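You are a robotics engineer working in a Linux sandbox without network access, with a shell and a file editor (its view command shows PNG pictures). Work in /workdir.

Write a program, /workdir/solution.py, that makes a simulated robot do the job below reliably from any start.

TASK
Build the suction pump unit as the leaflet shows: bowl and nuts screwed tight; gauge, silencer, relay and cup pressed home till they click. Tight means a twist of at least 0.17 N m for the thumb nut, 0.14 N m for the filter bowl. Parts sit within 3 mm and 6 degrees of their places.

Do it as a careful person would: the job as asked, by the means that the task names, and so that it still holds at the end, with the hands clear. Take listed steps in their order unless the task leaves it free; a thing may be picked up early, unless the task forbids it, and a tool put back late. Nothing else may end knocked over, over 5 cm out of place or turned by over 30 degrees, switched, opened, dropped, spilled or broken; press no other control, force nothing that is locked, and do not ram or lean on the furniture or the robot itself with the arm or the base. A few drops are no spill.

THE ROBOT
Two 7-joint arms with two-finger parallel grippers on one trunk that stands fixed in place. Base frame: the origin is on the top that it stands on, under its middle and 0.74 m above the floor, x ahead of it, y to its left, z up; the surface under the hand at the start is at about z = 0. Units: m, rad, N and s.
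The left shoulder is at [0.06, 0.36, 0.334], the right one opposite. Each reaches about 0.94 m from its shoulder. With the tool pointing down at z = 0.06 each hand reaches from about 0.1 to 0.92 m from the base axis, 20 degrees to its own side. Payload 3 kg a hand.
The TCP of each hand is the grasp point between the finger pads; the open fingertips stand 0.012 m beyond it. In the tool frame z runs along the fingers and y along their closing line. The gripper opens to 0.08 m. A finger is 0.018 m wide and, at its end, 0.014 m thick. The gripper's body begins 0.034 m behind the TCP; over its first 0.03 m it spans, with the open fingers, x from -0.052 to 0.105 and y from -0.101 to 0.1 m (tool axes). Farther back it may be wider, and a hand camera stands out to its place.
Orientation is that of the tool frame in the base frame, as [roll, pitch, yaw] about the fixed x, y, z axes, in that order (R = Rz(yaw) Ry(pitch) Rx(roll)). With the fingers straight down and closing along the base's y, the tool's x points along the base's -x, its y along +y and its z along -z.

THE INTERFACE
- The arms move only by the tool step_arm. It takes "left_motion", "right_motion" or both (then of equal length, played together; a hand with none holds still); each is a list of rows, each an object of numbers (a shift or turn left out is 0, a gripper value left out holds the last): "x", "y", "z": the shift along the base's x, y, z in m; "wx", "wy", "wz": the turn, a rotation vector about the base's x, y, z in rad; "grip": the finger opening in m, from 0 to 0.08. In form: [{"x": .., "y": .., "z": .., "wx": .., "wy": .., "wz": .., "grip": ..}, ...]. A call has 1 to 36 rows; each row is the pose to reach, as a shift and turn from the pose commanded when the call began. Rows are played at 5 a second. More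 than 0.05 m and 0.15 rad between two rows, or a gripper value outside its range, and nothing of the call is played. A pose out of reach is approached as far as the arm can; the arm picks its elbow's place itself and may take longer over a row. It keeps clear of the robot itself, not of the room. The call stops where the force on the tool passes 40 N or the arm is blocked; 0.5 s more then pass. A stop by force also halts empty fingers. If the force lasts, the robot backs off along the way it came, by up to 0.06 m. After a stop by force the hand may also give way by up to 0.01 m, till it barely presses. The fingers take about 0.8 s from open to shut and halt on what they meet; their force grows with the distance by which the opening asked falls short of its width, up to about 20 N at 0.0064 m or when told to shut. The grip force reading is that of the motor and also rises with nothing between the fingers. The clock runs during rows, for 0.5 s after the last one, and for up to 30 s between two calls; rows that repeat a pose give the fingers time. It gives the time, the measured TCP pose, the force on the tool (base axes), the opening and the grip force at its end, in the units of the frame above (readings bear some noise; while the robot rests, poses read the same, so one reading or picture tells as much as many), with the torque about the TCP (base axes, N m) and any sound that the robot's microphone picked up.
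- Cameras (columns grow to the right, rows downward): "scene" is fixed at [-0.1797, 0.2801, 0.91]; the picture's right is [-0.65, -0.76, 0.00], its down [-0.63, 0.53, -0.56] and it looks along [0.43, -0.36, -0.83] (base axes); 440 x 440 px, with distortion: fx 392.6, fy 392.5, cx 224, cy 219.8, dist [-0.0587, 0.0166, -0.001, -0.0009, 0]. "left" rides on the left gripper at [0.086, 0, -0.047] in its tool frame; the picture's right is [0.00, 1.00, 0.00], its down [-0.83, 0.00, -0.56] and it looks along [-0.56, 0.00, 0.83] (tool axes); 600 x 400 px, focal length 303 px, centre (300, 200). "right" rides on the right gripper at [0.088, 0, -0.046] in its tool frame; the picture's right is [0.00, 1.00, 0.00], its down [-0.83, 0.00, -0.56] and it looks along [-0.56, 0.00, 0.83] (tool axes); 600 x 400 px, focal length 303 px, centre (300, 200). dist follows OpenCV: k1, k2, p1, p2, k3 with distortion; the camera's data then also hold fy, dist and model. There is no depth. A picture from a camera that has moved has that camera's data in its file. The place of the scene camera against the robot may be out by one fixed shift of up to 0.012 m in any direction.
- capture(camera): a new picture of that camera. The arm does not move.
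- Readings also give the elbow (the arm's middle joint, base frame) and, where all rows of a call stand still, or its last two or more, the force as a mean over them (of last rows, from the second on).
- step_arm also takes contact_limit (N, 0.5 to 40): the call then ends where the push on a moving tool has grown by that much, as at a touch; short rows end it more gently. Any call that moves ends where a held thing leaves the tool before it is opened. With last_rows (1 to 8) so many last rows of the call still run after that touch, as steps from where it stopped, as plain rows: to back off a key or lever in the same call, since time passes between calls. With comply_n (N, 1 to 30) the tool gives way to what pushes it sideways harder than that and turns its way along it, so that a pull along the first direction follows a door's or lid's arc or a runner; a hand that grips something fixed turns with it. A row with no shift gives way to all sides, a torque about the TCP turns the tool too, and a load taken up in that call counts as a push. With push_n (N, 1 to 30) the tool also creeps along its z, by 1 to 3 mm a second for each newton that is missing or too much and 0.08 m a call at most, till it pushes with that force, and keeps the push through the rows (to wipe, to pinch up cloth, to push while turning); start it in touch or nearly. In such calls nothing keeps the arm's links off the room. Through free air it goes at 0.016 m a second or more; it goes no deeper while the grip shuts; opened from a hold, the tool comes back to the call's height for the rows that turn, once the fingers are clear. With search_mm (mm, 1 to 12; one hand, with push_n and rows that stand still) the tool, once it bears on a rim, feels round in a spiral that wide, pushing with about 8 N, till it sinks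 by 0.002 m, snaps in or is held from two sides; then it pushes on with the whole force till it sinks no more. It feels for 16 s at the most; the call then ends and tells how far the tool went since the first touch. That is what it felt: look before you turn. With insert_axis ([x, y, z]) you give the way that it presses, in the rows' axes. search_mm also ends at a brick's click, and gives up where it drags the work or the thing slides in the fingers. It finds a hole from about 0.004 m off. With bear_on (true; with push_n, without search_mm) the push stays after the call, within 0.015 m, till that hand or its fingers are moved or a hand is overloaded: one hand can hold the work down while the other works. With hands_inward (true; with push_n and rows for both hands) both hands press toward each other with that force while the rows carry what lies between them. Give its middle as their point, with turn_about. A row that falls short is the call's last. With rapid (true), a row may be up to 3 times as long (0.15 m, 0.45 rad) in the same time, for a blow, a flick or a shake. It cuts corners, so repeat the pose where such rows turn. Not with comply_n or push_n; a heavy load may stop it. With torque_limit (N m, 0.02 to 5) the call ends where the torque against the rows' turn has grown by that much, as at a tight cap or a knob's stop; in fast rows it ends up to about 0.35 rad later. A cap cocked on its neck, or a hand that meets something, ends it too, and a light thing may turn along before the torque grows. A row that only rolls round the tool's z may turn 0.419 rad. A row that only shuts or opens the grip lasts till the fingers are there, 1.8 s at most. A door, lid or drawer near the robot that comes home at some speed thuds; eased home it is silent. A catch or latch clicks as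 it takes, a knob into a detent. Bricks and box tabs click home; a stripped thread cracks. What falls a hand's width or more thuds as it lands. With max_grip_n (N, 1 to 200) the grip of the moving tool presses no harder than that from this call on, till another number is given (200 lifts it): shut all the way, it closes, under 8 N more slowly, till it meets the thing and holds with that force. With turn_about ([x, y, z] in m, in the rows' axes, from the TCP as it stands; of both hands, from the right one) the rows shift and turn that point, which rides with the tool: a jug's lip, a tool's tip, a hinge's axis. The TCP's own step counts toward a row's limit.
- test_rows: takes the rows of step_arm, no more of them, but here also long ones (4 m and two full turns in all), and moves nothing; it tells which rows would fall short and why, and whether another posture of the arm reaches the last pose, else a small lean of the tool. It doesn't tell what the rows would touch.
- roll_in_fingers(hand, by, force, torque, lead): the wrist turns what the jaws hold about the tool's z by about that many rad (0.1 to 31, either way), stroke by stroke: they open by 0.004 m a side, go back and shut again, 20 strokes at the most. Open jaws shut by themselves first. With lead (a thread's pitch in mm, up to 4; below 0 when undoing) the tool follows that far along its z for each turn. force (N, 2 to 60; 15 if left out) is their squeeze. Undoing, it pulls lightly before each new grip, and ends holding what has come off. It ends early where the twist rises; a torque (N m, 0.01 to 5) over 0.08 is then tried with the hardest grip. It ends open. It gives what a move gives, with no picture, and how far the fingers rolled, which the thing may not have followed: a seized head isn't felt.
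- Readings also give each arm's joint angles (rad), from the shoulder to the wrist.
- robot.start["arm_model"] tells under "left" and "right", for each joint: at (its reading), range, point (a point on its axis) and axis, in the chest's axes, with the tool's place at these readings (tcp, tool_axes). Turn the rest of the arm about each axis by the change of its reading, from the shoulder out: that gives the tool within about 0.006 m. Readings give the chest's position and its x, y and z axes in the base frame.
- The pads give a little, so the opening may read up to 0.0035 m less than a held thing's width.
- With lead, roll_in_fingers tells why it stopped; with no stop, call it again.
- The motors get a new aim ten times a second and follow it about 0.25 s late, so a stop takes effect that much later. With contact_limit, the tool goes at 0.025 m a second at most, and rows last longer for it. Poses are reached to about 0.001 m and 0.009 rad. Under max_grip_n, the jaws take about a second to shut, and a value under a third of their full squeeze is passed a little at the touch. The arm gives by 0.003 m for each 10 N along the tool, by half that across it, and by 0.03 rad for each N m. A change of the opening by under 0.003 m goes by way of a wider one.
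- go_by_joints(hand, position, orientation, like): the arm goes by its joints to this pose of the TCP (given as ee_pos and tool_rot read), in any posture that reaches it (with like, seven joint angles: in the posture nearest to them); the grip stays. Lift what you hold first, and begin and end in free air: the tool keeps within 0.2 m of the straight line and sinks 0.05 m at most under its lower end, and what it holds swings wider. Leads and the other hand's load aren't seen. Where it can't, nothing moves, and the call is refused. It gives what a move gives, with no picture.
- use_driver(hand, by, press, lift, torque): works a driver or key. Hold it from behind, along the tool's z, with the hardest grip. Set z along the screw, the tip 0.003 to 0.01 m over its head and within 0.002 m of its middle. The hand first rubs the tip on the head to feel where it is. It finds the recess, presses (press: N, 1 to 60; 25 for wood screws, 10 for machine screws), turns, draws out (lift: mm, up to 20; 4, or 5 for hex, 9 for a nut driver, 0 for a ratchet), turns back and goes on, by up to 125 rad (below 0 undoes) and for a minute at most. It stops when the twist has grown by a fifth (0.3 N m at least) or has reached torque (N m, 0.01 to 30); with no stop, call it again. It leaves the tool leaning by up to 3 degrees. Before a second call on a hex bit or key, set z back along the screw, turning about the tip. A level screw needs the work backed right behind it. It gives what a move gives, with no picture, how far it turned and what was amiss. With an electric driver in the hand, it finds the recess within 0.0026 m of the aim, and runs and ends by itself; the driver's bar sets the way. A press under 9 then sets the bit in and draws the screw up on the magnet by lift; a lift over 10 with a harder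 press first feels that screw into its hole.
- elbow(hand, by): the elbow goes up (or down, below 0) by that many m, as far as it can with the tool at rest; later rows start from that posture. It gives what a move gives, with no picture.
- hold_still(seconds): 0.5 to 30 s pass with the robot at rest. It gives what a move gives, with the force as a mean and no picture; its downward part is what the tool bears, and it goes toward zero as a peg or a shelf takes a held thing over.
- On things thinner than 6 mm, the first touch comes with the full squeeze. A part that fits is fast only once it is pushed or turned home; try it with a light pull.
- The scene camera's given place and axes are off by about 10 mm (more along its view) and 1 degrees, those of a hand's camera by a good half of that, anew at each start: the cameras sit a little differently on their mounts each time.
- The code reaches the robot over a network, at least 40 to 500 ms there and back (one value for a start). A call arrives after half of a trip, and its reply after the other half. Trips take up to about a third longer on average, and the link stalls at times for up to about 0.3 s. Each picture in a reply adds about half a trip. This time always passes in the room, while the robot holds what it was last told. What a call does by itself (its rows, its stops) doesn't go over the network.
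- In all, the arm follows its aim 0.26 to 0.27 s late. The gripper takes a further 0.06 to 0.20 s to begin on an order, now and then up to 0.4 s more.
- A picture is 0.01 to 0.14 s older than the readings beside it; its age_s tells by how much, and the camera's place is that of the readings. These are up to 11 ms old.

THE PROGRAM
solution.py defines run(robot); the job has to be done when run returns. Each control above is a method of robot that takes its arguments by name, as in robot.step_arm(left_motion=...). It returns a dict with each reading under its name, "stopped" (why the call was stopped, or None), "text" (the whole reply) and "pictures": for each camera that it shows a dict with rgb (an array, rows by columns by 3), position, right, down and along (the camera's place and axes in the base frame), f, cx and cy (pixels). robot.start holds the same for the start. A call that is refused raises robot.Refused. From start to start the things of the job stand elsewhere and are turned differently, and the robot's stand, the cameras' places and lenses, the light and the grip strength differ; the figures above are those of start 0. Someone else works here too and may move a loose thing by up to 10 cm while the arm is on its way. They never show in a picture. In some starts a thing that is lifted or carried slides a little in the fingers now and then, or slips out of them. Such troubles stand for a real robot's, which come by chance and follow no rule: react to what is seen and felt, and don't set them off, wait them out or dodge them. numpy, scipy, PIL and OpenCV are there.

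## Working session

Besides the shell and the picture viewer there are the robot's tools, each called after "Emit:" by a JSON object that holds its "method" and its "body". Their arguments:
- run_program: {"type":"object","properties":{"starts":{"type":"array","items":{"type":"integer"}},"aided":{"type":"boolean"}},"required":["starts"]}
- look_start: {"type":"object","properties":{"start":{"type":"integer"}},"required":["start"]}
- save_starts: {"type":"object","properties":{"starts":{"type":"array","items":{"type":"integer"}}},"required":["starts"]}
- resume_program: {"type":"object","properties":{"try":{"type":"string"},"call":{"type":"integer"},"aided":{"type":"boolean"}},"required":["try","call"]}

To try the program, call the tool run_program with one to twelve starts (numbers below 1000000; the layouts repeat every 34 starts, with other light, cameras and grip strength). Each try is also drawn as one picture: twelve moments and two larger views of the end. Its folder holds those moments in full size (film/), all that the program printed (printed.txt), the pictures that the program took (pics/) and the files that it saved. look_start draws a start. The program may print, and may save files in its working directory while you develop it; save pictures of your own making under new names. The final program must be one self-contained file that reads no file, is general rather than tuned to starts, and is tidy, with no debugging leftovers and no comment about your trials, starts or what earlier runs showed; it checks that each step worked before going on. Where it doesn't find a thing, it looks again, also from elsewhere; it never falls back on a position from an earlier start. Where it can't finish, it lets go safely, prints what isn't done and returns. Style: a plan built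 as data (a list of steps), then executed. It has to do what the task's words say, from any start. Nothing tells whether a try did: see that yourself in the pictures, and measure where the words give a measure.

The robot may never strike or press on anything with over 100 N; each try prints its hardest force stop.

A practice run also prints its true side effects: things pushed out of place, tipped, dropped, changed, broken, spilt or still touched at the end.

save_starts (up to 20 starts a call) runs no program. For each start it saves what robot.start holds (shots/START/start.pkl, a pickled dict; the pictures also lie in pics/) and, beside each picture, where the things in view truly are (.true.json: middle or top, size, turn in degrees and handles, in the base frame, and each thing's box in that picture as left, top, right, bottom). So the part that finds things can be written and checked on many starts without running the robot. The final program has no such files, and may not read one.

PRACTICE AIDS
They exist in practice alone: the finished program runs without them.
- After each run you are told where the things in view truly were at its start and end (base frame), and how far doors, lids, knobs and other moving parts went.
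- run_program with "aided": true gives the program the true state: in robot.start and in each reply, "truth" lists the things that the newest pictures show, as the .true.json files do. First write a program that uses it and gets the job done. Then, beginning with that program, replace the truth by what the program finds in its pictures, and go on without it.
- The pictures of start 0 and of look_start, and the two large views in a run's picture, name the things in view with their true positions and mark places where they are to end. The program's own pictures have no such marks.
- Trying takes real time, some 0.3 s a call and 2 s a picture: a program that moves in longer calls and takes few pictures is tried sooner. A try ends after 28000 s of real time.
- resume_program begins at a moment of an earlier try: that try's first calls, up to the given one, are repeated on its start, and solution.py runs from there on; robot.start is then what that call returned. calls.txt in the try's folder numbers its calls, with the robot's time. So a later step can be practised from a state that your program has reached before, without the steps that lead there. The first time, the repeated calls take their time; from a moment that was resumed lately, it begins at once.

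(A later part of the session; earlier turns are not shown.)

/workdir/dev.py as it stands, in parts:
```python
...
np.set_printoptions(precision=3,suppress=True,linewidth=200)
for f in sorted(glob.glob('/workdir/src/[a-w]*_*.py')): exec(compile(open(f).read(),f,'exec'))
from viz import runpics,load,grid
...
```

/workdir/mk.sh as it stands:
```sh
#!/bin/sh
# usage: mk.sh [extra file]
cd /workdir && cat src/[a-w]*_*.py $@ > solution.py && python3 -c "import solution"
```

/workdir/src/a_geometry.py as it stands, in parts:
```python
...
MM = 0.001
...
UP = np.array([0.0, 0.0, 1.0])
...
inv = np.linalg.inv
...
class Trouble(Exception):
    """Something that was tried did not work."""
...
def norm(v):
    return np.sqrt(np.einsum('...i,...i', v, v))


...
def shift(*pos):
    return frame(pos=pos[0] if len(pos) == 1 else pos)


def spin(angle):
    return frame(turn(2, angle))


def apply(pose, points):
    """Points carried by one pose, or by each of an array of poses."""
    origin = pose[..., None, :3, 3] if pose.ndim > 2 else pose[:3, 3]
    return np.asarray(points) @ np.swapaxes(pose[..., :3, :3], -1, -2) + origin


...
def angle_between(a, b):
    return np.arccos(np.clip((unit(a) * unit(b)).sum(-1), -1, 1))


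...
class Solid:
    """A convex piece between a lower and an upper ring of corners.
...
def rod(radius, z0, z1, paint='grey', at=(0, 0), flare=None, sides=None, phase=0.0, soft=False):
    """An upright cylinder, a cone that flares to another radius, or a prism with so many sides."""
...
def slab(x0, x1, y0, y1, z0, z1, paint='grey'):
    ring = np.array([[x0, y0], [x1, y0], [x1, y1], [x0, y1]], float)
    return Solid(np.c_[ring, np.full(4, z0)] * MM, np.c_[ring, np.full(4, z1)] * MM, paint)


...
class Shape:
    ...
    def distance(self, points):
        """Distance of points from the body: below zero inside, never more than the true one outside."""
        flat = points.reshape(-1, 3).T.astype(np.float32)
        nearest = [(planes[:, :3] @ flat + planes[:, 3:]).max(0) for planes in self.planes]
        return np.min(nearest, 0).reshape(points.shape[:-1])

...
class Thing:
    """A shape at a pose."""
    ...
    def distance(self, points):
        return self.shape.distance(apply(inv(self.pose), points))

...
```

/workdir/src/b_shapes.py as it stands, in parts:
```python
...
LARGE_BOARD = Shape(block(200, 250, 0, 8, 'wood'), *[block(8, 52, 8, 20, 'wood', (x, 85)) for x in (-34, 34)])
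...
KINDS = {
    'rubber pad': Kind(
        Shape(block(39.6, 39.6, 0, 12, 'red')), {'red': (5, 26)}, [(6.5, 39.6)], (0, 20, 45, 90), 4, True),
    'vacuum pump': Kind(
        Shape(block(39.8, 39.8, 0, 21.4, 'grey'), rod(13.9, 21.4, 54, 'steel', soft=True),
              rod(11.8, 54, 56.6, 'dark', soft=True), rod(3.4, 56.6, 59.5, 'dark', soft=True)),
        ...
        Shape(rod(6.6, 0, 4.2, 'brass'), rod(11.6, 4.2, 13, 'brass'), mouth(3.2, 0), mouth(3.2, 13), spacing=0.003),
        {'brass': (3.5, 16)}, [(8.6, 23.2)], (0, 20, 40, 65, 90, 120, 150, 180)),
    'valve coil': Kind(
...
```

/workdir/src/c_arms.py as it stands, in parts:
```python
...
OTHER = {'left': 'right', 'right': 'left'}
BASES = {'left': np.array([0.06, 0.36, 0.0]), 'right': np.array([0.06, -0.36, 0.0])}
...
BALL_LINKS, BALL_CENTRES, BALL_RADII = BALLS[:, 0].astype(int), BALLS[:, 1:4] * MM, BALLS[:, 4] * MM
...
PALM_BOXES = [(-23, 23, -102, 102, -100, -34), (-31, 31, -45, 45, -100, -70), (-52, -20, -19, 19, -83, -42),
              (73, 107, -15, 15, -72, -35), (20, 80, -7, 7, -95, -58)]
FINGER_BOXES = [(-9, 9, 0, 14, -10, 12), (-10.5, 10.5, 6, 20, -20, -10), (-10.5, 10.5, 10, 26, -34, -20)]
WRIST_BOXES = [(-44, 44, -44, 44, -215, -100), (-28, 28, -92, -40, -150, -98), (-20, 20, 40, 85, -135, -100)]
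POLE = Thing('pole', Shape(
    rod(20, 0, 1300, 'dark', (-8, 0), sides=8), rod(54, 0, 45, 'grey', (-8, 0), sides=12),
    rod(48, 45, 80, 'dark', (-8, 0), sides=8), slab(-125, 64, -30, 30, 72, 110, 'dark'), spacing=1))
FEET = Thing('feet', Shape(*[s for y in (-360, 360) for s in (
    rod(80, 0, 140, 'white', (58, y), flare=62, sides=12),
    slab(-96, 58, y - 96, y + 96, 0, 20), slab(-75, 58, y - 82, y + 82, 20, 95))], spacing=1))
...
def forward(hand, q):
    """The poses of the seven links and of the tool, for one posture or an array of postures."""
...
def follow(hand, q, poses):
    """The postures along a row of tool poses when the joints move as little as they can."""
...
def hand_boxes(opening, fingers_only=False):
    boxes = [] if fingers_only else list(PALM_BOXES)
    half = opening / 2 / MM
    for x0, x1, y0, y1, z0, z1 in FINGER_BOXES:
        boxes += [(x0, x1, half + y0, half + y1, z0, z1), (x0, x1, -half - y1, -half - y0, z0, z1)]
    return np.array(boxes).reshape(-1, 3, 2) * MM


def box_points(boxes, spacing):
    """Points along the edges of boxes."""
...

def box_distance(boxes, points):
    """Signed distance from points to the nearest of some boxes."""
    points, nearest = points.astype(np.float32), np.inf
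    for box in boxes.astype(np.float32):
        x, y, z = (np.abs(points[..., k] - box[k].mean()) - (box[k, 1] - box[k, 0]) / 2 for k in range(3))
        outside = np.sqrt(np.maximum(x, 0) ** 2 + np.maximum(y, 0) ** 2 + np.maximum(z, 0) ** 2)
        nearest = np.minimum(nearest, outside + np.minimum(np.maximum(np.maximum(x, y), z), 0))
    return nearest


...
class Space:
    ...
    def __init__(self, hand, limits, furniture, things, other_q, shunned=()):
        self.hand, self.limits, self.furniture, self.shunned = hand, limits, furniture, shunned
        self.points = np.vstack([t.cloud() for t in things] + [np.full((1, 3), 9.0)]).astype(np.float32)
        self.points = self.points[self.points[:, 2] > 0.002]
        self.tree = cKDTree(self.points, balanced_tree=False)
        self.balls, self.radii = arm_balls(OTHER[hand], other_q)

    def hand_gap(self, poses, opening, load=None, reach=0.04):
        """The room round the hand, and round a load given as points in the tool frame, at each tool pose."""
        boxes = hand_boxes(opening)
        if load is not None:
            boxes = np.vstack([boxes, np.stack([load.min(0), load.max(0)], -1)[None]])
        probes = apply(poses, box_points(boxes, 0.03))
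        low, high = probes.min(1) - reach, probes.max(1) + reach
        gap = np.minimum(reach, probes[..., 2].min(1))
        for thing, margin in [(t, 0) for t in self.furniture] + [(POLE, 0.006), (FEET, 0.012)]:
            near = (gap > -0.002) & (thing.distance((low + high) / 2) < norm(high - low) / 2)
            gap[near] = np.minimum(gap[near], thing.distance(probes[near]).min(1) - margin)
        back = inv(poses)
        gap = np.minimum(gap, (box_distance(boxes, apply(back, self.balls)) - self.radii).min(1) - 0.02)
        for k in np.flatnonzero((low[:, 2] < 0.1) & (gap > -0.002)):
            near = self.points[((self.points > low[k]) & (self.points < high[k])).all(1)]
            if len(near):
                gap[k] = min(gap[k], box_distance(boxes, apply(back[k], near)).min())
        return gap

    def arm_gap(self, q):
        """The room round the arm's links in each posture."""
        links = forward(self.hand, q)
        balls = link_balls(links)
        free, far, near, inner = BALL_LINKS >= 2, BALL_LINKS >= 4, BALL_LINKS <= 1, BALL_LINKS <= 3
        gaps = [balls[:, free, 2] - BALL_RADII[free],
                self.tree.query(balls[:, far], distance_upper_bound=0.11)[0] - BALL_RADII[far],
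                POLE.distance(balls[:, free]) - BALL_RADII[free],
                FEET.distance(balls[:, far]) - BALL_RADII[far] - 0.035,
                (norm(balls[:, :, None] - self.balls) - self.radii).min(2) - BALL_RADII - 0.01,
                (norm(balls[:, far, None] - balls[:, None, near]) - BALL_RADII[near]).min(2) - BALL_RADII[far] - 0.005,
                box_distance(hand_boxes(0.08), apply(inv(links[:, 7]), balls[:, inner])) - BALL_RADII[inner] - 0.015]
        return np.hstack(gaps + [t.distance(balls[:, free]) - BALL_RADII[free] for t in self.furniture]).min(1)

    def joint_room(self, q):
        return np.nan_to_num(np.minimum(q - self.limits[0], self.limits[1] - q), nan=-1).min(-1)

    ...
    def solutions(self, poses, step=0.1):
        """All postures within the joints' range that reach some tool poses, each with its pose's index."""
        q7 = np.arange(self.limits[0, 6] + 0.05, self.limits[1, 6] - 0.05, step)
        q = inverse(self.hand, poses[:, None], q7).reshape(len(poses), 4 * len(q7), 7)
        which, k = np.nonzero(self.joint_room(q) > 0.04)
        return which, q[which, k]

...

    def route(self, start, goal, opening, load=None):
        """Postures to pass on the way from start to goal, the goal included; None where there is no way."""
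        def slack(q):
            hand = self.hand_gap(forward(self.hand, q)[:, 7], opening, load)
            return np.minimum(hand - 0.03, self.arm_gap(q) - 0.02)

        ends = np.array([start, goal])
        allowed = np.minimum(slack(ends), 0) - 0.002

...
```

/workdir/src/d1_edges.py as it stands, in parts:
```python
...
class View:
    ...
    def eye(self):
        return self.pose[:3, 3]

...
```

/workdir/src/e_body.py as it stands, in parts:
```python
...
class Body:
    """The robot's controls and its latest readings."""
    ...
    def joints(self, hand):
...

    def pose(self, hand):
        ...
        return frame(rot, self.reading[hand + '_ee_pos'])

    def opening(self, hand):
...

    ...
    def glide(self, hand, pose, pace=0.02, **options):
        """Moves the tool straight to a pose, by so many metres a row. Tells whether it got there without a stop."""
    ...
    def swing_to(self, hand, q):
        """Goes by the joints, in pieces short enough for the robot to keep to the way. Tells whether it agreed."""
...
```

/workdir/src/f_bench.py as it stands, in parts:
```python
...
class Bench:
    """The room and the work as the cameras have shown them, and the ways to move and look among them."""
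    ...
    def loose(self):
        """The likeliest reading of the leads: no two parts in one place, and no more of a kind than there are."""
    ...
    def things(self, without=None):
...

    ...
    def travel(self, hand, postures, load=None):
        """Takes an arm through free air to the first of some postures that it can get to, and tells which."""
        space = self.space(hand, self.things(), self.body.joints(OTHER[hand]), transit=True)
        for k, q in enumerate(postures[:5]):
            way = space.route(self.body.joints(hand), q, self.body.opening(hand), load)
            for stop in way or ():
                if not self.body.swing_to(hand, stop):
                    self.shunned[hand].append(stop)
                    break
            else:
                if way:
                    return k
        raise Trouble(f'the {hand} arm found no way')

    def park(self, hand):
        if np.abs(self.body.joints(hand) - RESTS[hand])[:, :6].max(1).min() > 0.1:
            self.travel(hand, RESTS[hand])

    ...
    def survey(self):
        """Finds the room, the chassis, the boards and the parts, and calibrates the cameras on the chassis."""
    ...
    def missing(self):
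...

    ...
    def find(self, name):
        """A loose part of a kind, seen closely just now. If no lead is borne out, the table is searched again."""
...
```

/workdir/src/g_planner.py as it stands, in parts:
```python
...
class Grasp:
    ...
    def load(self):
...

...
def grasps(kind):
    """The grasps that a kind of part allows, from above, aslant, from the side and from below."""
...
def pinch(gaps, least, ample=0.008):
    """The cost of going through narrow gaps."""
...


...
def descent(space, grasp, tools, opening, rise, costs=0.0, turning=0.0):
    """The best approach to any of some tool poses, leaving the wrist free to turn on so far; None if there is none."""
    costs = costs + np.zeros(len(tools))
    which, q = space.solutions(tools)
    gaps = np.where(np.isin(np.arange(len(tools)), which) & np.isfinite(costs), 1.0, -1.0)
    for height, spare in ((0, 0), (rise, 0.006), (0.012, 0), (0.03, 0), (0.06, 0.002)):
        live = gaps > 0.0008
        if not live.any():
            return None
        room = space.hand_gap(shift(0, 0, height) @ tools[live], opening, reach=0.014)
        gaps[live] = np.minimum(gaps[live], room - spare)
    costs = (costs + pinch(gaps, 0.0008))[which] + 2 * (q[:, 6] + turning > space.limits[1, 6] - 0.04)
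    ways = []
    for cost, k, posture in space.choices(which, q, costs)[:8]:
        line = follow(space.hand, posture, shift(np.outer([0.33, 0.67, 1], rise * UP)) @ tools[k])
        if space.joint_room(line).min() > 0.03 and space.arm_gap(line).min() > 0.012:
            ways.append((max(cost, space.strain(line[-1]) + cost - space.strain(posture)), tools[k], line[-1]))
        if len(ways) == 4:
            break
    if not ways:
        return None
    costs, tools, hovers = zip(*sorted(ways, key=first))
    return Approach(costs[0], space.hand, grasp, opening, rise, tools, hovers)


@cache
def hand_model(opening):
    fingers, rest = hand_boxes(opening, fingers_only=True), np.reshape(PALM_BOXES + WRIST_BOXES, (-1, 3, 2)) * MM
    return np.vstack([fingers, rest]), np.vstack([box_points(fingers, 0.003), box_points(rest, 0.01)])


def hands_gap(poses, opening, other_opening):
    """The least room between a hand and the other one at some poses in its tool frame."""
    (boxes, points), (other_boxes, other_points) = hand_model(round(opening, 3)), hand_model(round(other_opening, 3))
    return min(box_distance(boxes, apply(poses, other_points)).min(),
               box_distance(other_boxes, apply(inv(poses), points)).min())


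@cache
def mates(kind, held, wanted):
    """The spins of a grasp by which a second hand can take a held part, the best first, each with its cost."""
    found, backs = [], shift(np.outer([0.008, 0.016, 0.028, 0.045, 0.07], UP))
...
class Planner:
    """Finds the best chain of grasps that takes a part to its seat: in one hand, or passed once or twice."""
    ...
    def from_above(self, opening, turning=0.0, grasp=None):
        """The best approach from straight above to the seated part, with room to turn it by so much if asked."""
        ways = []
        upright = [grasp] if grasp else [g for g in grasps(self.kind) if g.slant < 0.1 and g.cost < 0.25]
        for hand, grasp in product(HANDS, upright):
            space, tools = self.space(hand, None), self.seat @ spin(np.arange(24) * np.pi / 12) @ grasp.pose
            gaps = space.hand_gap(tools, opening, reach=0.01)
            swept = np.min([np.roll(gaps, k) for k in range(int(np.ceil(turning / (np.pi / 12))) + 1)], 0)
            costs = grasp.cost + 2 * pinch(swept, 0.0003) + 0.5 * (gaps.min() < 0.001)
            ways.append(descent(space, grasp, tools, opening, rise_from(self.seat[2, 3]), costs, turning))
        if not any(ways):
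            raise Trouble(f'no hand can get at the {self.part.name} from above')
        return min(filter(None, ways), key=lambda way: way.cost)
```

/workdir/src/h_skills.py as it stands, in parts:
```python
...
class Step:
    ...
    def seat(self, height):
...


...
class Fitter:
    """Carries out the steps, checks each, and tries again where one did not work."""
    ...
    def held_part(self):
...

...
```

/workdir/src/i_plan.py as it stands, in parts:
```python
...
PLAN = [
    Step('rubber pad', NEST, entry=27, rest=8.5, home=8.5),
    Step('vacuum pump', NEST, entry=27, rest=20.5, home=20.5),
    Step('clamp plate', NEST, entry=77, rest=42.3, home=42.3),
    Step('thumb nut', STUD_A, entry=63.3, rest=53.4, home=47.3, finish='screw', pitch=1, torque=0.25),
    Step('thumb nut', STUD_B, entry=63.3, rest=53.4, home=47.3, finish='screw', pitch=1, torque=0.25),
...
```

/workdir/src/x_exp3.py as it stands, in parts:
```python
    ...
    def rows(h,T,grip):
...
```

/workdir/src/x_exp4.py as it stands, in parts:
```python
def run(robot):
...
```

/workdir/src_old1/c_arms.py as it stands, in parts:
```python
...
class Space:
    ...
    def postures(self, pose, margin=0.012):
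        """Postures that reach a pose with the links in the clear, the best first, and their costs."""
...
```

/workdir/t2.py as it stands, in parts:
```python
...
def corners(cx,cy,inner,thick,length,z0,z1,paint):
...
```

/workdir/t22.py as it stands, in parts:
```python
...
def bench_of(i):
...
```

```bash
cd /workdir
python3 - <<'E'
import re
p='src/c_arms.py';s=open(p).read()
s=s.replace("FINGER_BOXES = [(-9, 9, 0, 14, -10, 12), (-10.5, 10.5, 6, 20, -20, -10), (-10.5, 10.5, 10, 26, -34, -20)]",
"FINGER_BOXES = [(-9, 9, 0, 14, -5, 12), (-9, 9, 4, 18, -11, -5), (-10, 10, 9, 22, -18, -11), (-10.5, 10.5, 10, 26, -34, -18)]")
s=s.replace("""    rod(20, 0, 1300, 'dark', (-8, 0), sides=8), rod(54, 0, 45, 'grey', (-8, 0), sides=12),
""","""    Solid(rod(22, 100, 100, at=(-14, 0), sides=8).lower, rod(30, 900, 900, at=(-155, 0), sides=8).lower, 'dark'),
    slab(-210, -70, -90, 90, 780, 1100, 'dark'), rod(54, 0, 45, 'grey', (-8, 0), sides=12),
""")
a=s.index("    def hand_gap(");b=s.index("    def arm_gap(")
s=s[:a]+'''    def hand_gap(self, poses, opening, load=None, reach=0.04):
        """The room round the hand, and round a load given as points in the tool frame, at each tool pose."""
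        boxes, probes = hand_model(round(opening, 3))
        if load is not None:
            bounds = np.stack([load.min(0), load.max(0)], -1)[None]
            boxes, probes = np.vstack([boxes, bounds]), np.vstack([probes, box_points(bounds, 0.03)])
        probes, back = apply(poses, probes), inv(poses).astype(np.float32)
        low, high = probes.min(1) - reach, probes.max(1) + reach
        gap = np.minimum(reach, probes[..., 2].min(1))
        for thing, margin in [(t, 0) for t in self.furniture] + [(POLE, 0.002), (FEET, 0.026)]:
            near = (gap > -0.002) & (thing.distance((low + high) / 2) < norm(high - low) / 2)
            if near.any():
                gap[near] = np.minimum(gap[near], thing.distance(probes[near]).min(1) - margin)
        near = (norm(self.balls - poses[:, None, :3, 3]) < 0.3).any(0)
        if near.any():
            gap = np.minimum(gap, (box_distance(boxes, apply(back, self.balls[near])) - self.radii[near]).min(1) - 0.025)
        live = np.flatnonzero((low[:, 2] < 0.1) & (gap > -0.002))
        for part in np.array_split(live, len(live) // 24 + 1) if len(live) else ():
            near = self.points[((self.points > low[part].min(0)) & (self.points < high[part].max(0))).all(1)]
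            x, y, z = local = np.swapaxes(back[part, :3, :3] @ near.T + back[part, :3, 3:], 0, 1)
            below = boxes[len(PALM_BOXES):, :, 1].max(0) + reach
            k, point = np.nonzero((z < reach - 0.034) | (z < below[2]) & (np.abs(y) < below[1])
                                  & (np.abs(x) < np.abs(boxes[len(PALM_BOXES):, 0]).max() + reach))
            np.minimum.at(gap, part[k], box_distance(boxes, local[:, k, point].T))
        return gap

'''+s[b:]
s=s.replace('''def box_distance(boxes, points):
    """Signed distance from points to the nearest of some boxes."""
    points, nearest = points.astype(np.float32), np.inf
    for box in boxes.astype(np.float32):
        x, y, z = (np.abs(points[..., k] - box[k].mean()) - (box[k, 1] - box[k, 0]) / 2 for k in range(3))
        outside = np.sqrt(np.maximum(x, 0) ** 2 + np.maximum(y, 0) ** 2 + np.maximum(z, 0) ** 2)
        nearest = np.minimum(nearest, outside + np.minimum(np.maximum(np.maximum(x, y), z), 0))
    return nearest
''','''@cache
def hand_model(opening):
    boxes = hand_boxes(opening)
    return boxes, box_points(boxes, 0.03)


def box_distance(boxes, points):
    """Signed distance from points to the nearest of some boxes."""
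    middles, halves = (a.astype(np.float32)[..., None] for a in (boxes.mean(2), np.diff(boxes)[..., 0] / 2))
    flat, nearest = np.ascontiguousarray(points.reshape(-1, 3).T, np.float32), []
    for at in range(0, flat.shape[1] + 1, 2000):
        beyond = np.abs(flat[:, at:at + 2000] - middles) - halves
        nearest.append((np.sqrt((np.maximum(beyond, 0) ** 2).sum(1)) + np.minimum(beyond.max(1), 0)).min(0))
    return np.hstack(nearest).reshape(points.shape[:-1])
''')
s=s.replace('''    def route(self, start''','''    def roomier(self, q, opening, load):
        """A posture near q from which the hand can swing off safely: q itself, unless the hand is close to something."""
        poses = shift(0.025 * np.vstack([np.zeros(3), np.eye(3), -np.eye(3)[:2]])) @ forward(self.hand, q)[7]
        gaps = self.hand_gap(poses, opening, load)
        for k in np.argsort(-gaps) if gaps[0] < 0.012 else ():
            aside = follow(self.hand, q, poses[[k]])
            if gaps[k] > gaps[0] + 0.004 and self.joint_room(aside[0]) > 0.05 and self.arm_gap(aside)[0] > 0.012:
                return aside[0]
        return q

    def route(self, start''')
open(p,'w').write(s)
p='src/g_planner.py';s=open(p).read()
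s=s.replace("def hand_model(opening):\n    fingers","def fine_hand_model(opening):\n    fingers").replace("(boxes, points), (other_boxes, other_points) = hand_model(round(opening, 3)), hand_model(round(other_opening, 3))","(boxes, points), (other_boxes, other_points) = (fine_hand_model(round(o, 3)) for o in (opening, other_opening))")
s=s.replace('''    which, q = space.solutions(tools)
    gaps = np.where(np.isin(np.arange(len(tools)), which) & np.isfinite(costs), 1.0, -1.0)
    for height, spare in ((0, 0), (rise, 0.006), (0.012, 0), (0.03, 0), (0.06, 0.002)):
        live = gaps > 0.0008
        if not live.any():
            return None
        room = space.hand_gap(shift(0, 0, height) @ tools[live], opening, reach=0.014)
        gaps[live] = np.minimum(gaps[live], room - spare)
    costs = (costs + pinch(gaps, 0.0008))[which] + 2 * (q[:, 6] + turning > space.limits[1, 6] - 0.04)
''','''    wrists = apply(tools, [[0, 0, -0.207]])[:, 0] - BASES[space.hand] - 0.334 * UP
    gaps = np.where(np.isfinite(costs) & (norm(wrists) < 0.83), 1.0, -1.0)
    for height in (0, 0.012, 0.03, 0.06, rise):
        live = np.flatnonzero(gaps > 0.0008)
        if len(live):
            gaps[live] = np.minimum(gaps[live], space.hand_gap(shift(0, 0, height) @ tools[live], opening, reach=0.008))
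    live = np.flatnonzero(gaps > 0.0008)
    if not len(live):
        return None
    which, q = space.solutions(tools[live])
    which = live[which]
    costs = (costs + pinch(gaps, 0.0008))[which] + 2 * (q[:, 6] + turning > space.limits[1, 6] - 0.04)
''')
s=s.replace("if space.joint_room(line).min() > 0.03 and","if space.joint_room(line).min() > 0.04 and")
s=s.replace("gaps = space.hand_gap(tools, opening, reach=0.01)\n","gaps = space.hand_gap(tools, opening - 0.004 * (turning > 0), reach=0.008)\n")
open(p,'w').write(s)
p='src/b_shapes.py';s=open(p).read()
s=s.replace("[(6.5, 39.6)]","[(8.5, 39.6)]").replace("[(8.6, 23.2)]","[(10, 23.2)]")
open(p,'w').write(s)
p='src/f_bench.py';s=open(p).read()
a=s.index("        space = self.space(hand, self.things(), self.body.joints(OTHER[hand]), transit=True)");b=s.index("    def park(")
s=s[:a]+'''        body, opening = self.body, self.body.opening(hand)
        space = self.space(hand, self.things(), body.joints(OTHER[hand]), transit=True)

        def slide_to(q):
            if np.abs(q - body.joints(hand)).max() > 0.01:
                body.glide(hand, forward(hand, q)[7], contact_limit=8)

        slide_to(space.roomier(body.joints(hand), opening, load))
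        for k, q in enumerate(postures[:5]):
            goal = space.roomier(q, opening, load)
            way = space.route(body.joints(hand), goal, opening, load)
            if way and not (refused := next((stop for stop in way if not body.swing_to(hand, stop)), ())) is None:
                pass
        raise Trouble(f'the {hand} arm found no way')

'''+s[b:]
s=s.replace('''            if way and not (refused := next((stop for stop in way if not body.swing_to(hand, stop)), ())) is None:
                pass
''','''            for stop in way or ():
                if not body.swing_to(hand, stop):
                    self.shunned[hand].append(stop)
                    break
            else:
                if way:
                    if goal is not q:
                        slide_to(q)
                    return k
''')
open(p,'w').write(s)
E
cat > t30.py <<'E'
import cProfile,pstats,sys,runpy
sys.argv=['t22.py','0','14']
cProfile.run("runpy.run_path('t22.py',run_name='__main__')",'prof')
pstats.Stats('prof').sort_stats('cumtime').print_stats(28)
E
python3 t30.py | cut -c1-900 | grep -v '^$' | sed 's/\/workdir\/src\///'
```

```text
0 23s pad R0/16 t0(3.1) R0/16 t0(0.8) | pump R0/44 t0(0.6) R0/44 t0(0.6) | plat R0/7 t0(0.3) R0/7 t0(0.8) | nut R0/17 t0(0.2) R0/17 t0(0.5) NOSCREW | nut R0/17 t0(0.2) R0/17 t0(1.2) NOSCREW | coil L0/20 t0(0.0) L0/20 t0(0.5) | elem R90/6 t1(2.0) pass>15/32(1.7) L15/32 t15(0.8) [6s] | nut R15/17 t15(0.9) R15/17 t15(3.6) screw L0/17 t0(0.7) [3s] | bowl L0/35 t0(0.1) L0/35 t0(0.5) screw L0/35 t0(0.1) | sile NOWAY [ 0.168 -0.45   0.007] [5s] | gaug R30/34 t24(0.7) R30/34 t30(2.0) | cup R15/25 t15(2.8) R15/25 t15(0.7) | rela L0/30 t0(0.0) L0/30 t0(1.2)
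14 37s pad L0/16 t16(1.6) L0/16 t0(0.7) | pump L0/44 t0(0.2) L0/44 t0(0.5) | plat L0/7 t0(0.1) L0/7 t0(0.7) | nut R0/17 t0(0.2) R0/17 t0(1.0) NOSCREW | nut R105/8 t15(1.7) pass>0/17(1.4) L0/17 t0(0.5) NOSCREW | coil R45/20 t45(4.3) R45/20 t45(2.8) [7s] | elem R15/23 t15(0.6) R15/23 t15(3.2) [5s] | nut L0/17 t0(0.3) L0/17 t0(0.5) screw L0/17 t0(0.7) | bowl R30/35 t30(0.8) R30/35 t30(2.4) screw L0/35 t0(0.1) [5s] | sile R90/14 t1(1.4) pass>0/40(0.7) L0/40 t0(0.5) [7s] | gaug R45/36 t45(3.6) R45/36 t45(2.9) [4s] | cup NOWAY [ 0.495 -0.522  0.011] | rela NOWAY [ 0.189 -0.296  0.016]
Mon Dec 21 18:18:13 2026    prof
         30105659 function calls (30090048 primitive calls) in 60.490 seconds
   Ordered by: cumulative time
   List reduced from 2390 to 28 due to restriction <28>
   ncalls  tottime  percall  cumtime  percall filename:lineno(function)
    405/1    0.005    0.000   60.497   60.497 {built-in method builtins.exec}
        1    0.000    0.000   60.497   60.497 <string>:1(<module>)
        1    0.000    0.000   60.497   60.497 <frozen runpy>:269(run_path)
        1    0.000    0.000   60.493   60.493 <frozen runpy>:91(_run_module_code)
        1    0.000    0.000   60.493   60.493 <frozen runpy>:65(_run_code)
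        1    0.002    0.002   60.493   60.493 t22.py:1(<module>)
       26    0.516    0.020   57.707    2.220 g_planner.py:233(best)
     4337    0.323    0.000   48.789    0.011 g_planner.py:83(descent)
     1041    0.042    0.000   39.216    0.038 g_planner.py:174(seating)
     4615   15.710    0.003   20.859    0.005 c_arms.py:177(arm_gap)
     8464    4.690    0.001   17.862    0.002 c_arms.py:151(hand_gap)
     1027    0.139    0.000   16.913    0.016 c_arms.py:209(choices)
     1655    0.027    0.000   14.183    0.009 g_planner.py:164(picking)
     4430    0.798    0.000   11.773    0.003 c_arms.py:79(follow)
  1381023    5.713    0.000    5.713    0.000 {method 'reduce' of 'numpy.ufunc' objects}
    88876    0.167    0.000    5.181    0.000 a_geometry.py:277(distance)
    44967    1.045    0.000    5.048    0.000 c_arms.py:42(forward)
    21241    3.215    0.000    4.880    0.000 c_arms.py:122(box_distance)
   329483    0.226    0.000    3.300    0.000 a_geometry.py:65(spin)
    89117    1.637    0.000    3.148    0.000 a_geometry.py:231(distance)
    40134    0.862    0.000    3.092    0.000 a_geometry.py:75(rotvec)
   391739    0.933    0.000    2.371    0.000 a_geometry.py:53(frame)
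       26    0.019    0.001    2.195    0.084 g_planner.py:218(chains)
     7462    0.008    0.000    2.074    0.000 {method 'all' of 'numpy.ndarray' objects}
   818228    0.271    0.000    1.975    0.000 {method 'max' of 'numpy.ndarray' objects}
   192087    0.585    0.000    1.804    0.000 a_geometry.py:32(norm)
```

```bash
cd /workdir; python3 - <<'E'
p='src/c_arms.py';s=open(p).read()
s=s.replace("""        self.tree = cKDTree(self.points, balanced_tree=False)
""","""        cells = np.unique(np.rint(self.points[self.points[:, 2] > 0.015] / 0.01) @ [1e6, 1e3, 1], return_index=True)[1]
        self.tree = cKDTree(self.points[self.points[:, 2] > 0.015][cells])
""")
s=s.replace("self.tree.query(balls[:, far], distance_upper_bound=0.11)[0] - BALL_RADII[far],","self.tree.query(balls[:, far], distance_upper_bound=0.1)[0] - BALL_RADII[far] - 0.003,")
open(p,'w').write(s)
E
cat > t31.py <<'E'
from t22 import *
b=bench_of(0)
for s in PLAN[:5]:
    p=Thing(s.part,KINDS[s.part].shape,s.seat(s.home));b.fitted.append(p)
    if s.finish=='screw':
        P=Planner(b,p,b.chassis.pose@s.seat(s.home));sp=P.space('left',None)
        for g in grasps(P.kind):
            if g.slant<.1:
                tools=P.seat@spin(np.arange(12)*np.pi/12)@g.pose
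                print(g.pose[2,3],g.cost,(sp.hand_gap(tools,.0312,reach=.008)*1e3).round(1))
E
python3 t31.py
```

```text
0.011 0.03 [-1.  -1.  -1.  -1.  -1.  -1.9 -1.5 -1.9 -1.  -1.  -1.  -1. ]
0.014 0.12 [ 2.   2.   2.   2.   2.  -1.2 -1.5 -1.2  2.   2.   2.   2. ]
0.017 0.21 [ 5.   5.   5.   5.   2.7 -0.1  0.6 -0.1  2.7  5.   5.   5. ]
0.011 0.03 [-1.  -1.  -1.  -1.  -1.  -1.9 -1.5 -1.9 -1.  -1.  -1.  -1. ]
0.014 0.12 [ 2.   2.   2.   2.   2.  -1.2 -1.5 -1.2  2.   2.   2.   2. ]
0.017 0.21 [ 5.   5.   5.   5.   2.7 -0.1  0.6 -0.1  2.7  5.   5.   5. ]
```

```bash
cd /workdir; sed -i 's/opening - 0.004 \* (turning > 0), reach=0.008/opening - 0.007 * (turning > 0), reach=0.008/' src/g_planner.py
cat > src/x_log.py <<'E'


# ================================================================ development logging (not in the final file)
import pickle, time, functools, traceback
np.set_printoptions(precision=3, suppress=True, linewidth=200)
DEV = dict(depth=0, truth=[], n=0, clock=0, file=None, states=[], bench=None)


def log(*a):
    if DEV['file'] is None:
        DEV['file'] = open('log.txt', 'w')
    print('%3d %4.0f %3.0f' % (DEV['n'], DEV['clock'], time.process_time()), ' ' * DEV['depth'], *a, file=DEV['file'], flush=True)


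def mm(v, d=1):
    return '[' + ' '.join('%.*f' % (d, x * 1e3) for x in np.ravel(v)) + ']'


def versus(thing):
    name = {'chassis': 'pump chassis'}.get(thing.name, thing.name)
    true = [t for t in DEV['truth'] if t['name'] == name and 'centre' in t]
    if not true:
        return ''
    t = min(true, key=lambda t: norm(np.array(t['centre']) - thing.centre))
    return ' err' + mm(thing.centre - t['centre'])


def show(x):
    if isinstance(x, Thing):
        return '<%s %s t%.0f y%.0f%s>' % (x.name, mm(x.centre, 0), np.degrees(angle_between(x.axis, UP)), np.degrees(np.arctan2(x.pose[1, 0], x.pose[0, 0])), versus(x))
    if isinstance(x, Grasp):
        return 'g%d/%.1f/w%.0f' % (round(np.degrees(x.slant)), x.pose[2, 3] * 1e3, x.width * 1e3)
    if isinstance(x, Approach):
        return '%s:%s t%.0f c%.1f' % (x.hand, show(x.grasp), np.degrees(angle_between(x.tools[0][:3, 2], -UP)), x.cost)
    if isinstance(x, Meeting):
        return 'pass>%s c%.1f' % (show(x.grasp), x.cost)
    if isinstance(x, Step):
        return x.part
    if isinstance(x, Hold):
        return 'hold %s %s' % (x.hand, show(x.grasp))
    if isinstance(x, View):
        return 'view#%s' % getattr(x, 'number', '')
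    if isinstance(x, (list, tuple)):
        return '(' + ', '.join(map(show, x[:4])) + ')'
    if isinstance(x, np.ndarray):
        return mm(x[:3, 3]) if x.shape == (4, 4) else str(x) if x.size < 8 else 'array'
    if isinstance(x, (float, np.floating)):
        return '%.4g' % x
    return str(x)[:50]


def state(tag):
    b = DEV['bench']
    pack = lambda t: (t.name, t.pose.copy())
    DEV['states'].append(dict(
        tag=tag, n=DEV['n'], wall=b.wall, furniture=[pack(t) for t in b.furniture], chassis=b.chassis and b.chassis.pose.copy(),
        back=b.furniture[-1].shape.corners[:, 0].min(),
        boards=[(t.shape is LARGE_BOARD, t.pose.copy()) for t in b.boards], fitted=[pack(t) for t in b.fitted],
        leads=[(*pack(t), s) for t, s in b.leads.items()], held=b.held and (b.held.hand, b.held.name, b.held.grasp.pose.copy(), b.held.grasp.width),
        cameras={h: (c.correction.copy(), list(c.greys)) for h, c in b.cameras.items()}, shunned={h: list(v) for h, v in b.shunned.items()},
        reading={k: v for k, v in b.body.reading.items() if k not in ('pictures', 'text', 'arm_model')}, truth=DEV['truth'], limits=b.body.limits))
    pickle.dump(DEV['states'], open('states.pkl', 'wb'))


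def watch(owner, name, before=False, quiet=False, snapshot=False):
    inner = getattr(owner, name) if owner else globals()[name]

    @functools.wraps(inner)
    def outer(*a, **k):
        args = ' '.join(map(show, a[1:] if owner else a[:1]))
        if snapshot:
            state(name + ' ' + args)
        if before:
            log(name, args)
        DEV['depth'] += before
        try:
            r = inner(*a, **k)
        except Trouble as e:
            DEV['depth'] -= before
            log('!!' if not getattr(e, 'told', 0) else '..', name, '' if before else args, e)
            e.told = 1
            raise
        DEV['depth'] -= before
        if not quiet and (r is not None or not before):
            log('=' if before else name + ' ' + args + ' =', show(r))
        return r
    setattr(owner, name, outer) if owner else globals().__setitem__(name, outer)


def logged_call(self, control, **k):
    DEV['n'] += 1
    try:
        r = plain_call(self, control, **k)
    except Trouble as e:
        log('REFUSED', str(e)[:260], np.round(k.get('like', 0), 2))
        raise
    DEV['clock'] = r.get('clock', DEV['clock'])
    if r.get('truth'):
        DEV['truth'] = r['truth']
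    if control == 'capture':
        return r
    hand = k.get('hand') or [x for x in k if x.endswith('_motion')][0][:-7]
    notes = [l[:200] for l in r['text'].split('\n') if not l.startswith(('left_', 'right_', 'clock', 'chest', 'truth', '{', '[', ' ', 'stops so', 'hardest', 'stopped in')) and 'joints allow' not in l and l]
    rows = k.get(hand + '_motion')
    what = control if not rows else 'grip %.1f' % (rows[-1]['grip'] * 1e3) if 'grip' in rows[-1] else 'rows%d %s lim%s' % (len(rows), mm([rows[-1].get(c, 0) for c in 'xyz']), k.get('contact_limit', '-'))
    if control != 'go_by_joints' or notes or r['stopped']:
        log('   .', hand[0], what, '>', mm(r[hand + '_ee_pos']), 'F', np.round(r[hand + '_force']), 'o%.1f' % (r[hand + '_opening'] * 1e3), 'g%.0f' % r[hand + '_grasp_force'],
            ('STOP ' + r['stopped'][:110]) if r['stopped'] else '', notes or '', 'q7 %.2f' % self.joints(hand)[6] if control == 'roll_in_fingers' else '')
    return r


plain_call, Body.call = Body.call, logged_call
plain_snap, plain_init = Bench.snap, Bench.__init__


def logged_snap(self, hand):
    view = plain_snap(self, hand)
    view.number = DEV['n']
    return view


def logged_init(self, *a):
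    plain_init(self, *a)
    DEV['bench'] = self


Bench.snap, Bench.__init__ = logged_snap, logged_init
for name in ('survey', 'find_chassis', 'examine'):
    watch(Bench, name, before=True)
watch(Bench, 'find', before=True, snapshot=True)
for name in ('look', 'refit_chassis'):
    watch(Bench, name)
watch(Bench, 'travel', quiet=True)
watch(Planner, 'best', snapshot=True)
watch(Planner, 'from_above')
for name in ('carry_out', 'pick', 'hand_over', 'set_down', 'insert', 'measure', 'press', 'screw', 'recover'):
    watch(Fitter, name, before=True, snapshot=name in ('measure',))
for name in ('close_on',):
    watch(Fitter, name)
watch(Fitter, 'regard', snapshot=True)
for name in ('study', 'wall_foot'):
    watch(None, name)
plain_survey, plain_regard, plain_measure = Bench.survey, Fitter.regard, Fitter.measure


def logged_survey(self):
    plain_survey(self)
    log('WALL %.3f' % self.wall, show(self.chassis), *map(show, self.furniture[:2] + self.boards))
    for t in self.loose():
        log('  lead %.2f' % self.leads[t], show(t))
    log('  missing', self.missing(), 'spare', len(self.leads) - len(self.loose()))
    state('surveyed')


def logged_regard(self, views):
    before = self.held_part()
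    r = plain_regard(self, views)
    log('  in hand was', show(before), 'now', show(self.held_part()))
    return r


def logged_measure(self, step, hand):
    plain_measure(self, step, hand)
    log('  SITS at %.1f' % (self.placed.pose[2, 3] / MM), show(self.placed.at(self.bench.chassis.pose @ self.placed.pose)), show(self.bench.chassis))


Bench.survey, Fitter.regard, Fitter.measure = logged_survey, logged_regard, logged_measure
plain_run = run


def run(robot):
    try:
        plain_run(robot)
    except Exception:
        log(traceback.format_exc())
        raise
    finally:
        log('END')
E
cat > src/x_exam.py <<'E'


def plain_run(robot):
    f = Fitter(robot, [s.part for s in PLAN]); b = f.bench
    try:
        b.survey()
        done = []
        for s in PLAN:
            try:
                t = b.find(s.part)
            except Trouble as e:
                continue
            log('FOUND', show(t), b.leads[t]); done.append((t.name, t.pose, b.leads[t]))
            if s.part == 'thumb nut':
                b.leads[t] = b.leads[t] * 0.01 + 0.26 - 0.001 * len(done)
        state('examined')
    except Trouble as e:
        print('trouble', e)
E
./mk.sh src/x_log.py src/x_exam.py
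```

```text
(no output)
```

Emit:
{"method": "run_program", "body": {"starts": [2,4,6,7,10,12], "aided": true}}

```text
start 2: the program ran to its end; ended at 251 s after 118 calls; force stops 0; side effects: none; picture: runs/016_start2/film.png
truly, at the start (base frame, m): pump chassis middle [0.318, -0.122, 0.041], turned -89.0 degrees; rubber pad middle [0.32, 0.285, 0.006], turned -149.0 degrees; vacuum pump middle [0.281, 0.049, 0.038], turned -70.0 degrees; clamp plate middle [0.43, 0.13, 0.023], turned -90.0 degrees; filter element middle [0.459, -0.197, 0.015], turned -169.0 degrees; valve coil middle [0.124, -0.251, 0.015], turned 65.0 degrees; thumb nut middle [0.209, -0.004, 0.007], turned -108.0 degrees; thumb nut middle [0.133, 0.113, 0.007], turned -100.0 degrees; thumb nut middle [0.269, 0.125, 0.015], turned 113.0 degrees; filter bowl middle [0.443, -0.06, 0.024], turned -93.0 degrees; vacuum gauge middle [0.22, -0.395, 0.021], turned -13.0 degrees; bronze silencer middle [0.212, -0.135, 0.022], turned -76.0 degrees; relay middle [0.169, -0.163, 0.016], turned 165.0 degrees; suction cup middle [0.426, -0.494, 0.014], turned 52.0 degrees; leaflet middle [0.631, -0.097, 0.154], turned -97.0 degrees; small parts board middle [0.351, -0.349, 0.014], turned -95.0 degrees
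truly, at the end (base frame, m): pump chassis middle [0.318, -0.122, 0.041], turned -89.0 degrees; rubber pad middle [0.32, 0.285, 0.006], turned -149.0 degrees; vacuum pump middle [0.281, 0.049, 0.038], turned -70.0 degrees; clamp plate middle [0.43, 0.13, 0.023], turned -90.0 degrees; filter element middle [0.459, -0.197, 0.015], turned -169.0 degrees; valve coil middle [0.124, -0.251, 0.015], turned 65.0 degrees; thumb nut middle [0.209, -0.004, 0.007], turned -108.0 degrees; thumb nut middle [0.133, 0.113, 0.007], turned -100.0 degrees; thumb nut middle [0.269, 0.125, 0.015], turned 113.0 degrees; filter bowl middle [0.443, -0.06, 0.024], turned -93.0 degrees; bronze silencer middle [0.212, -0.135, 0.022], turned -76.0 degrees; relay middle [0.169, -0.163, 0.016], turned 165.0 degrees; suction cup middle [0.426, -0.494, 0.014], turned 52.0 degrees; small parts board middle [0.351, -0.349, 0.014], turned -95.0 degrees; large parts board middle [0.345, 0.13, 0.01], turned -90.0 degrees; leaflet middle [0.631, -0.097, 0.154], turned -97.0 degrees

start 4: the program ran to its end; ended at 235 s after 111 calls; force stops 0; side effects: none; picture: runs/016_start4/film.png
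truly, at the start (base frame, m): pump chassis middle [0.309, -0.115, 0.041], turned -97.0 degrees; rubber pad middle [0.14, 0.017, 0.006], turned -71.0 degrees; vacuum pump middle [0.118, 0.238, 0.03], turned 105.0 degrees; clamp plate middle [0.43, 0.13, 0.023], turned -90.0 degrees; filter element middle [0.461, -0.016, 0.015], turned -121.0 degrees; valve coil middle [0.084, -0.194, 0.015], turned -45.0 degrees; thumb nut middle [0.328, 0.128, 0.015], turned 124.0 degrees; thumb nut middle [0.465, 0.037, 0.015], turned -151.0 degrees; thumb nut middle [0.168, -0.126, 0.007], turned 170.0 degrees; filter bowl middle [0.463, -0.085, 0.024], turned -107.0 degrees; vacuum gauge middle [0.449, -0.317, 0.029], turned -115.0 degrees; bronze silencer middle [0.322, -0.288, 0.016], turned 59.0 degrees; relay middle [0.3, 0.289, 0.016], turned -36.0 degrees; suction cup middle [0.282, -0.484, 0.014], turned 101.0 degrees; leaflet middle [0.618, -0.214, 0.154], turned -90.0 degrees; red plug middle [0.41, 0.324, 0.008], turned -90.0 degrees
truly, at the end (base frame, m): pump chassis middle [0.309, -0.115, 0.041], turned -97.0 degrees; rubber pad middle [0.14, 0.017, 0.006], turned -71.0 degrees; vacuum pump middle [0.118, 0.238, 0.03], turned 105.0 degrees; clamp plate middle [0.43, 0.13, 0.023], turned -90.0 degrees; filter element middle [0.461, -0.016, 0.015], turned -121.0 degrees; valve coil middle [0.084, -0.194, 0.015], turned -45.0 degrees; thumb nut middle [0.328, 0.128, 0.015], turned 124.0 degrees; thumb nut middle [0.465, 0.037, 0.015], turned -151.0 degrees; thumb nut middle [0.168, -0.126, 0.007], turned 170.0 degrees; filter bowl middle [0.463, -0.085, 0.024], turned -107.0 degrees; vacuum gauge middle [0.449, -0.317, 0.029], turned -115.0 degrees; bronze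 silencer middle [0.322, -0.288, 0.016], turned 59.0 degrees; relay middle [0.3, 0.289, 0.016], turned -36.0 degrees; suction cup middle [0.282, -0.484, 0.014], turned 101.0 degrees; red plug middle [0.41, 0.324, 0.008], turned -90.0 degrees; red lead middle [0.293, 0.36, 0.003]

start 6: the program ran to its end; ended at 252 s after 112 calls; force stops 0; side effects: none; picture: runs/016_start6/film.png
truly, at the start (base frame, m): pump chassis middle [0.31, -0.17, 0.041], turned -90.0 degrees; rubber pad middle [0.157, -0.071, 0.006], turned 14.0 degrees; vacuum pump middle [0.447, -0.151, 0.03], turned 140.0 degrees; clamp plate middle [0.447, 0.075, 0.023], turned -90.0 degrees; filter element middle [0.421, -0.322, 0.015], turned -24.0 degrees; thumb nut middle [0.334, 0.241, 0.007], turned -141.0 degrees; thumb nut middle [0.21, 0.228, 0.007], turned 14.0 degrees; thumb nut middle [0.266, 0.096, 0.015], turned -122.0 degrees; filter bowl middle [0.294, -0.408, 0.032], turned 99.0 degrees; vacuum gauge middle [0.359, -0.34, 0.018], turned -178.0 degrees; bronze silencer middle [0.174, -0.268, 0.022], turned -112.0 degrees; relay middle [0.191, -0.175, 0.016], turned -152.0 degrees; suction cup middle [0.111, -0.216, 0.014], turned 19.0 degrees; leaflet middle [0.631, -0.134, 0.154], turned -88.0 degrees; large parts board middle [0.362, 0.075, 0.01], turned -90.0 degrees; small parts board middle [0.243, -0.402, 0.014], turned -97.0 degrees
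truly, at the end (base frame, m): pump chassis middle [0.31, -0.17, 0.041], turned -90.0 degrees; rubber pad middle [0.157, -0.071, 0.006], turned 14.0 degrees; vacuum pump middle [0.447, -0.151, 0.03], turned 140.0 degrees; clamp plate middle [0.447, 0.075, 0.023], turned -90.0 degrees; filter element middle [0.421, -0.322, 0.015], turned -24.0 degrees; valve coil middle [0.099, -0.482, 0.013], turned -46.0 degrees; thumb nut middle [0.334, 0.241, 0.007], turned -141.0 degrees; thumb nut middle [0.21, 0.228, 0.007], turned 14.0 degrees; thumb nut middle [0.266, 0.096, 0.015], turned -122.0 degrees; filter bowl middle [0.294, -0.408, 0.032], turned 99.0 degrees; vacuum gauge middle [0.359, -0.34, 0.018], turned -178.0 degrees; bronze silencer middle [0.174, -0.268, 0.022], turned -112.0 degrees; relay middle [0.191, -0.175, 0.016], turned -152.0 degrees; suction cup middle [0.111, -0.216, 0.014], turned 19.0 degrees; large parts board middle [0.362, 0.075, 0.01], turned -90.0 degrees; small parts board middle [0.243, -0.402, 0.014], turned -97.0 degrees

start 7: the program ran to its end; ended at 275 s after 121 calls; force stops 0; side effects: none; picture: runs/016_start7/film.png
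truly, at the start (base frame, m): pump chassis middle [0.301, -0.262, 0.041], turned -95.0 degrees; rubber pad middle [0.452, -0.207, 0.006], turned -83.0 degrees; vacuum pump middle [0.13, 0.082, 0.03], turned 140.0 degrees; clamp plate middle [0.43, -0.02, 0.023], turned -90.0 degrees; filter element middle [0.18, -0.453, 0.015], turned 178.0 degrees; valve coil middle [0.33, -0.616, 0.015], turned -65.0 degrees; thumb nut middle [0.127, -0.204, 0.007], turned 105.0 degrees; thumb nut middle [0.192, 0.141, 0.007], turned -43.0 degrees; thumb nut middle [0.291, 0.137, 0.007], turned 59.0 degrees; filter bowl middle [0.42, -0.559, 0.032], turned 149.0 degrees; vacuum gauge middle [0.456, -0.448, 0.021], turned 38.0 degrees; bronze silencer middle [0.253, -0.455, 0.016], turned 12.0 degrees; relay middle [0.181, -0.241, 0.016], turned -106.0 degrees; large parts board middle [0.345, -0.02, 0.01], turned -90.0 degrees; small parts board middle [0.335, -0.495, 0.014], turned -90.0 degrees; leaflet middle [0.628, -0.339, 0.154], turned -88.0 degrees
truly, at the end (base frame, m): pump chassis middle [0.301, -0.262, 0.041], turned -95.0 degrees; clamp plate middle [0.43, -0.02, 0.023], turned -90.0 degrees; valve coil middle [0.33, -0.616, 0.015], turned -65.0 degrees; thumb nut middle [0.127, -0.204, 0.007], turned 105.0 degrees; thumb nut middle [0.192, 0.141, 0.007], turned -43.0 degrees; thumb nut middle [0.291, 0.137, 0.007], turned 59.0 degrees; relay middle [0.181, -0.241, 0.016], turned -106.0 degrees; suction cup middle [0.227, -0.637, 0.014], turned 79.0 degrees; large parts board middle [0.345, -0.02, 0.01], turned -90.0 degrees; small parts board middle [0.335, -0.495, 0.014], turned -90.0 degrees; leaflet middle [0.628, -0.339, 0.154], turned -88.0 degrees

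start 10: the program ran to its end; ended at 92 s after 48 calls; force stops 0; side effects: none; picture: runs/016_start10/film.png
truly, at the start (base frame, m): pump chassis middle [0.31, -0.17, 0.041], turned -90.0 degrees; rubber pad middle [0.429, -0.024, 0.013], turned 54.0 degrees; vacuum pump middle [0.349, 0.215, 0.03], turned -33.0 degrees; clamp plate middle [0.43, 0.08, 0.023], turned -90.0 degrees; filter element middle [0.187, -0.091, 0.015], turned 134.0 degrees; valve coil middle [0.184, -0.398, 0.023], turned 169.0 degrees; thumb nut middle [0.16, 0.058, 0.007], turned 56.0 degrees; thumb nut middle [0.169, -0.212, 0.007], turned 37.0 degrees; thumb nut middle [0.554, 0.184, 0.007], turned 60.0 degrees; filter bowl middle [0.465, -0.523, 0.024], turned -90.0 degrees; vacuum gauge middle [0.254, -0.467, 0.029], turned 60.0 degrees; bronze silencer middle [0.271, -0.363, 0.016], turned 87.0 degrees; relay middle [0.435, -0.283, 0.016], turned 6.0 degrees; suction cup middle [0.491, -0.362, 0.014], turned -100.0 degrees; leaflet middle [0.635, -0.23, 0.154], turned -91.0 degrees; small parts board middle [0.292, -0.405, 0.014], turned -91.0 degrees
truly, at the end (base frame, m): pump chassis middle [0.31, -0.17, 0.041], turned -90.0 degrees; rubber pad middle [0.429, -0.024, 0.013], turned 54.0 degrees; vacuum pump middle [0.349, 0.215, 0.03], turned -33.0 degrees; clamp plate middle [0.43, 0.08, 0.023], turned -90.0 degrees; filter element middle [0.187, -0.091, 0.015], turned 134.0 degrees; valve coil middle [0.184, -0.398, 0.023], turned 169.0 degrees; thumb nut middle [0.16, 0.058, 0.007], turned 56.0 degrees; thumb nut middle [0.169, -0.212, 0.007], turned 37.0 degrees; thumb nut middle [0.554, 0.184, 0.007], turned 60.0 degrees; filter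 bowl middle [0.465, -0.523, 0.024], turned -90.0 degrees; vacuum gauge middle [0.254, -0.467, 0.029], turned 60.0 degrees; bronze silencer middle [0.271, -0.363, 0.016], turned 87.0 degrees; relay middle [0.435, -0.283, 0.016], turned 6.0 degrees; suction cup middle [0.491, -0.362, 0.014], turned -100.0 degrees; large parts board middle [0.345, 0.08, 0.01], turned -90.0 degrees; leaflet middle [0.635, -0.23, 0.154], turned -91.0 degrees
trouble the leaflet and the switch panel were not made out

start 12: the program ran to its end; ended at 246 s after 129 calls; force stops 0; side effects: none; picture: runs/016_start12/film.png
truly, at the start (base frame, m): pump chassis middle [0.263, -0.229, 0.041], turned -91.0 degrees; rubber pad middle [0.284, 0.133, 0.014], turned -148.0 degrees; vacuum pump middle [0.167, 0.192, 0.03], turned 6.0 degrees; clamp plate middle [0.38, 0.03, 0.023], turned -90.0 degrees; filter element middle [0.191, -0.457, 0.023], turned 57.0 degrees; valve coil middle [0.429, -0.51, 0.015], turned 138.0 degrees; thumb nut middle [0.004, -0.093, 0.007], turned 4.0 degrees; thumb nut middle [0.186, 0.04, 0.015], turned -144.0 degrees; thumb nut middle [0.379, -0.158, 0.007], turned -116.0 degrees; filter bowl middle [0.109, -0.111, 0.024], turned 88.0 degrees; vacuum gauge middle [0.332, -0.403, 0.029], turned 149.0 degrees; bronze silencer middle [0.407, -0.407, 0.022], turned 127.0 degrees; relay middle [0.373, 0.174, 0.016], turned 36.0 degrees; suction cup middle [0.309, -0.568, 0.014], turned 37.0 degrees; leaflet middle [0.605, -0.236, 0.154], turned -91.0 degrees; large parts board middle [0.295, 0.03, 0.01], turned -90.0 degrees
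truly, at the end (base frame, m): pump chassis middle [0.263, -0.229, 0.041], turned -91.0 degrees; rubber pad middle [0.284, 0.133, 0.014], turned -148.0 degrees; vacuum pump middle [0.167, 0.192, 0.03], turned 6.0 degrees; clamp plate middle [0.38, 0.03, 0.023], turned -90.0 degrees; filter element middle [0.191, -0.457, 0.023], turned 57.0 degrees; valve coil middle [0.429, -0.51, 0.015], turned 138.0 degrees; thumb nut middle [0.004, -0.093, 0.007], turned 4.0 degrees; thumb nut middle [0.186, 0.04, 0.015], turned -144.0 degrees; thumb nut middle [0.379, -0.158, 0.007], turned -116.0 degrees; filter bowl middle [0.109, -0.111, 0.024], turned 88.0 degrees; vacuum gauge middle [0.332, -0.403, 0.029], turned 149.0 degrees; bronze silencer middle [0.407, -0.407, 0.022], turned 127.0 degrees; relay middle [0.373, 0.174, 0.016], turned 36.0 degrees; suction cup middle [0.309, -0.568, 0.014], turned 37.0 degrees; red plug middle [0.36, 0.224, 0.008], turned -90.0 degrees; red plug middle [0.36, 0.296, 0.008], turned -90.0 degrees
```

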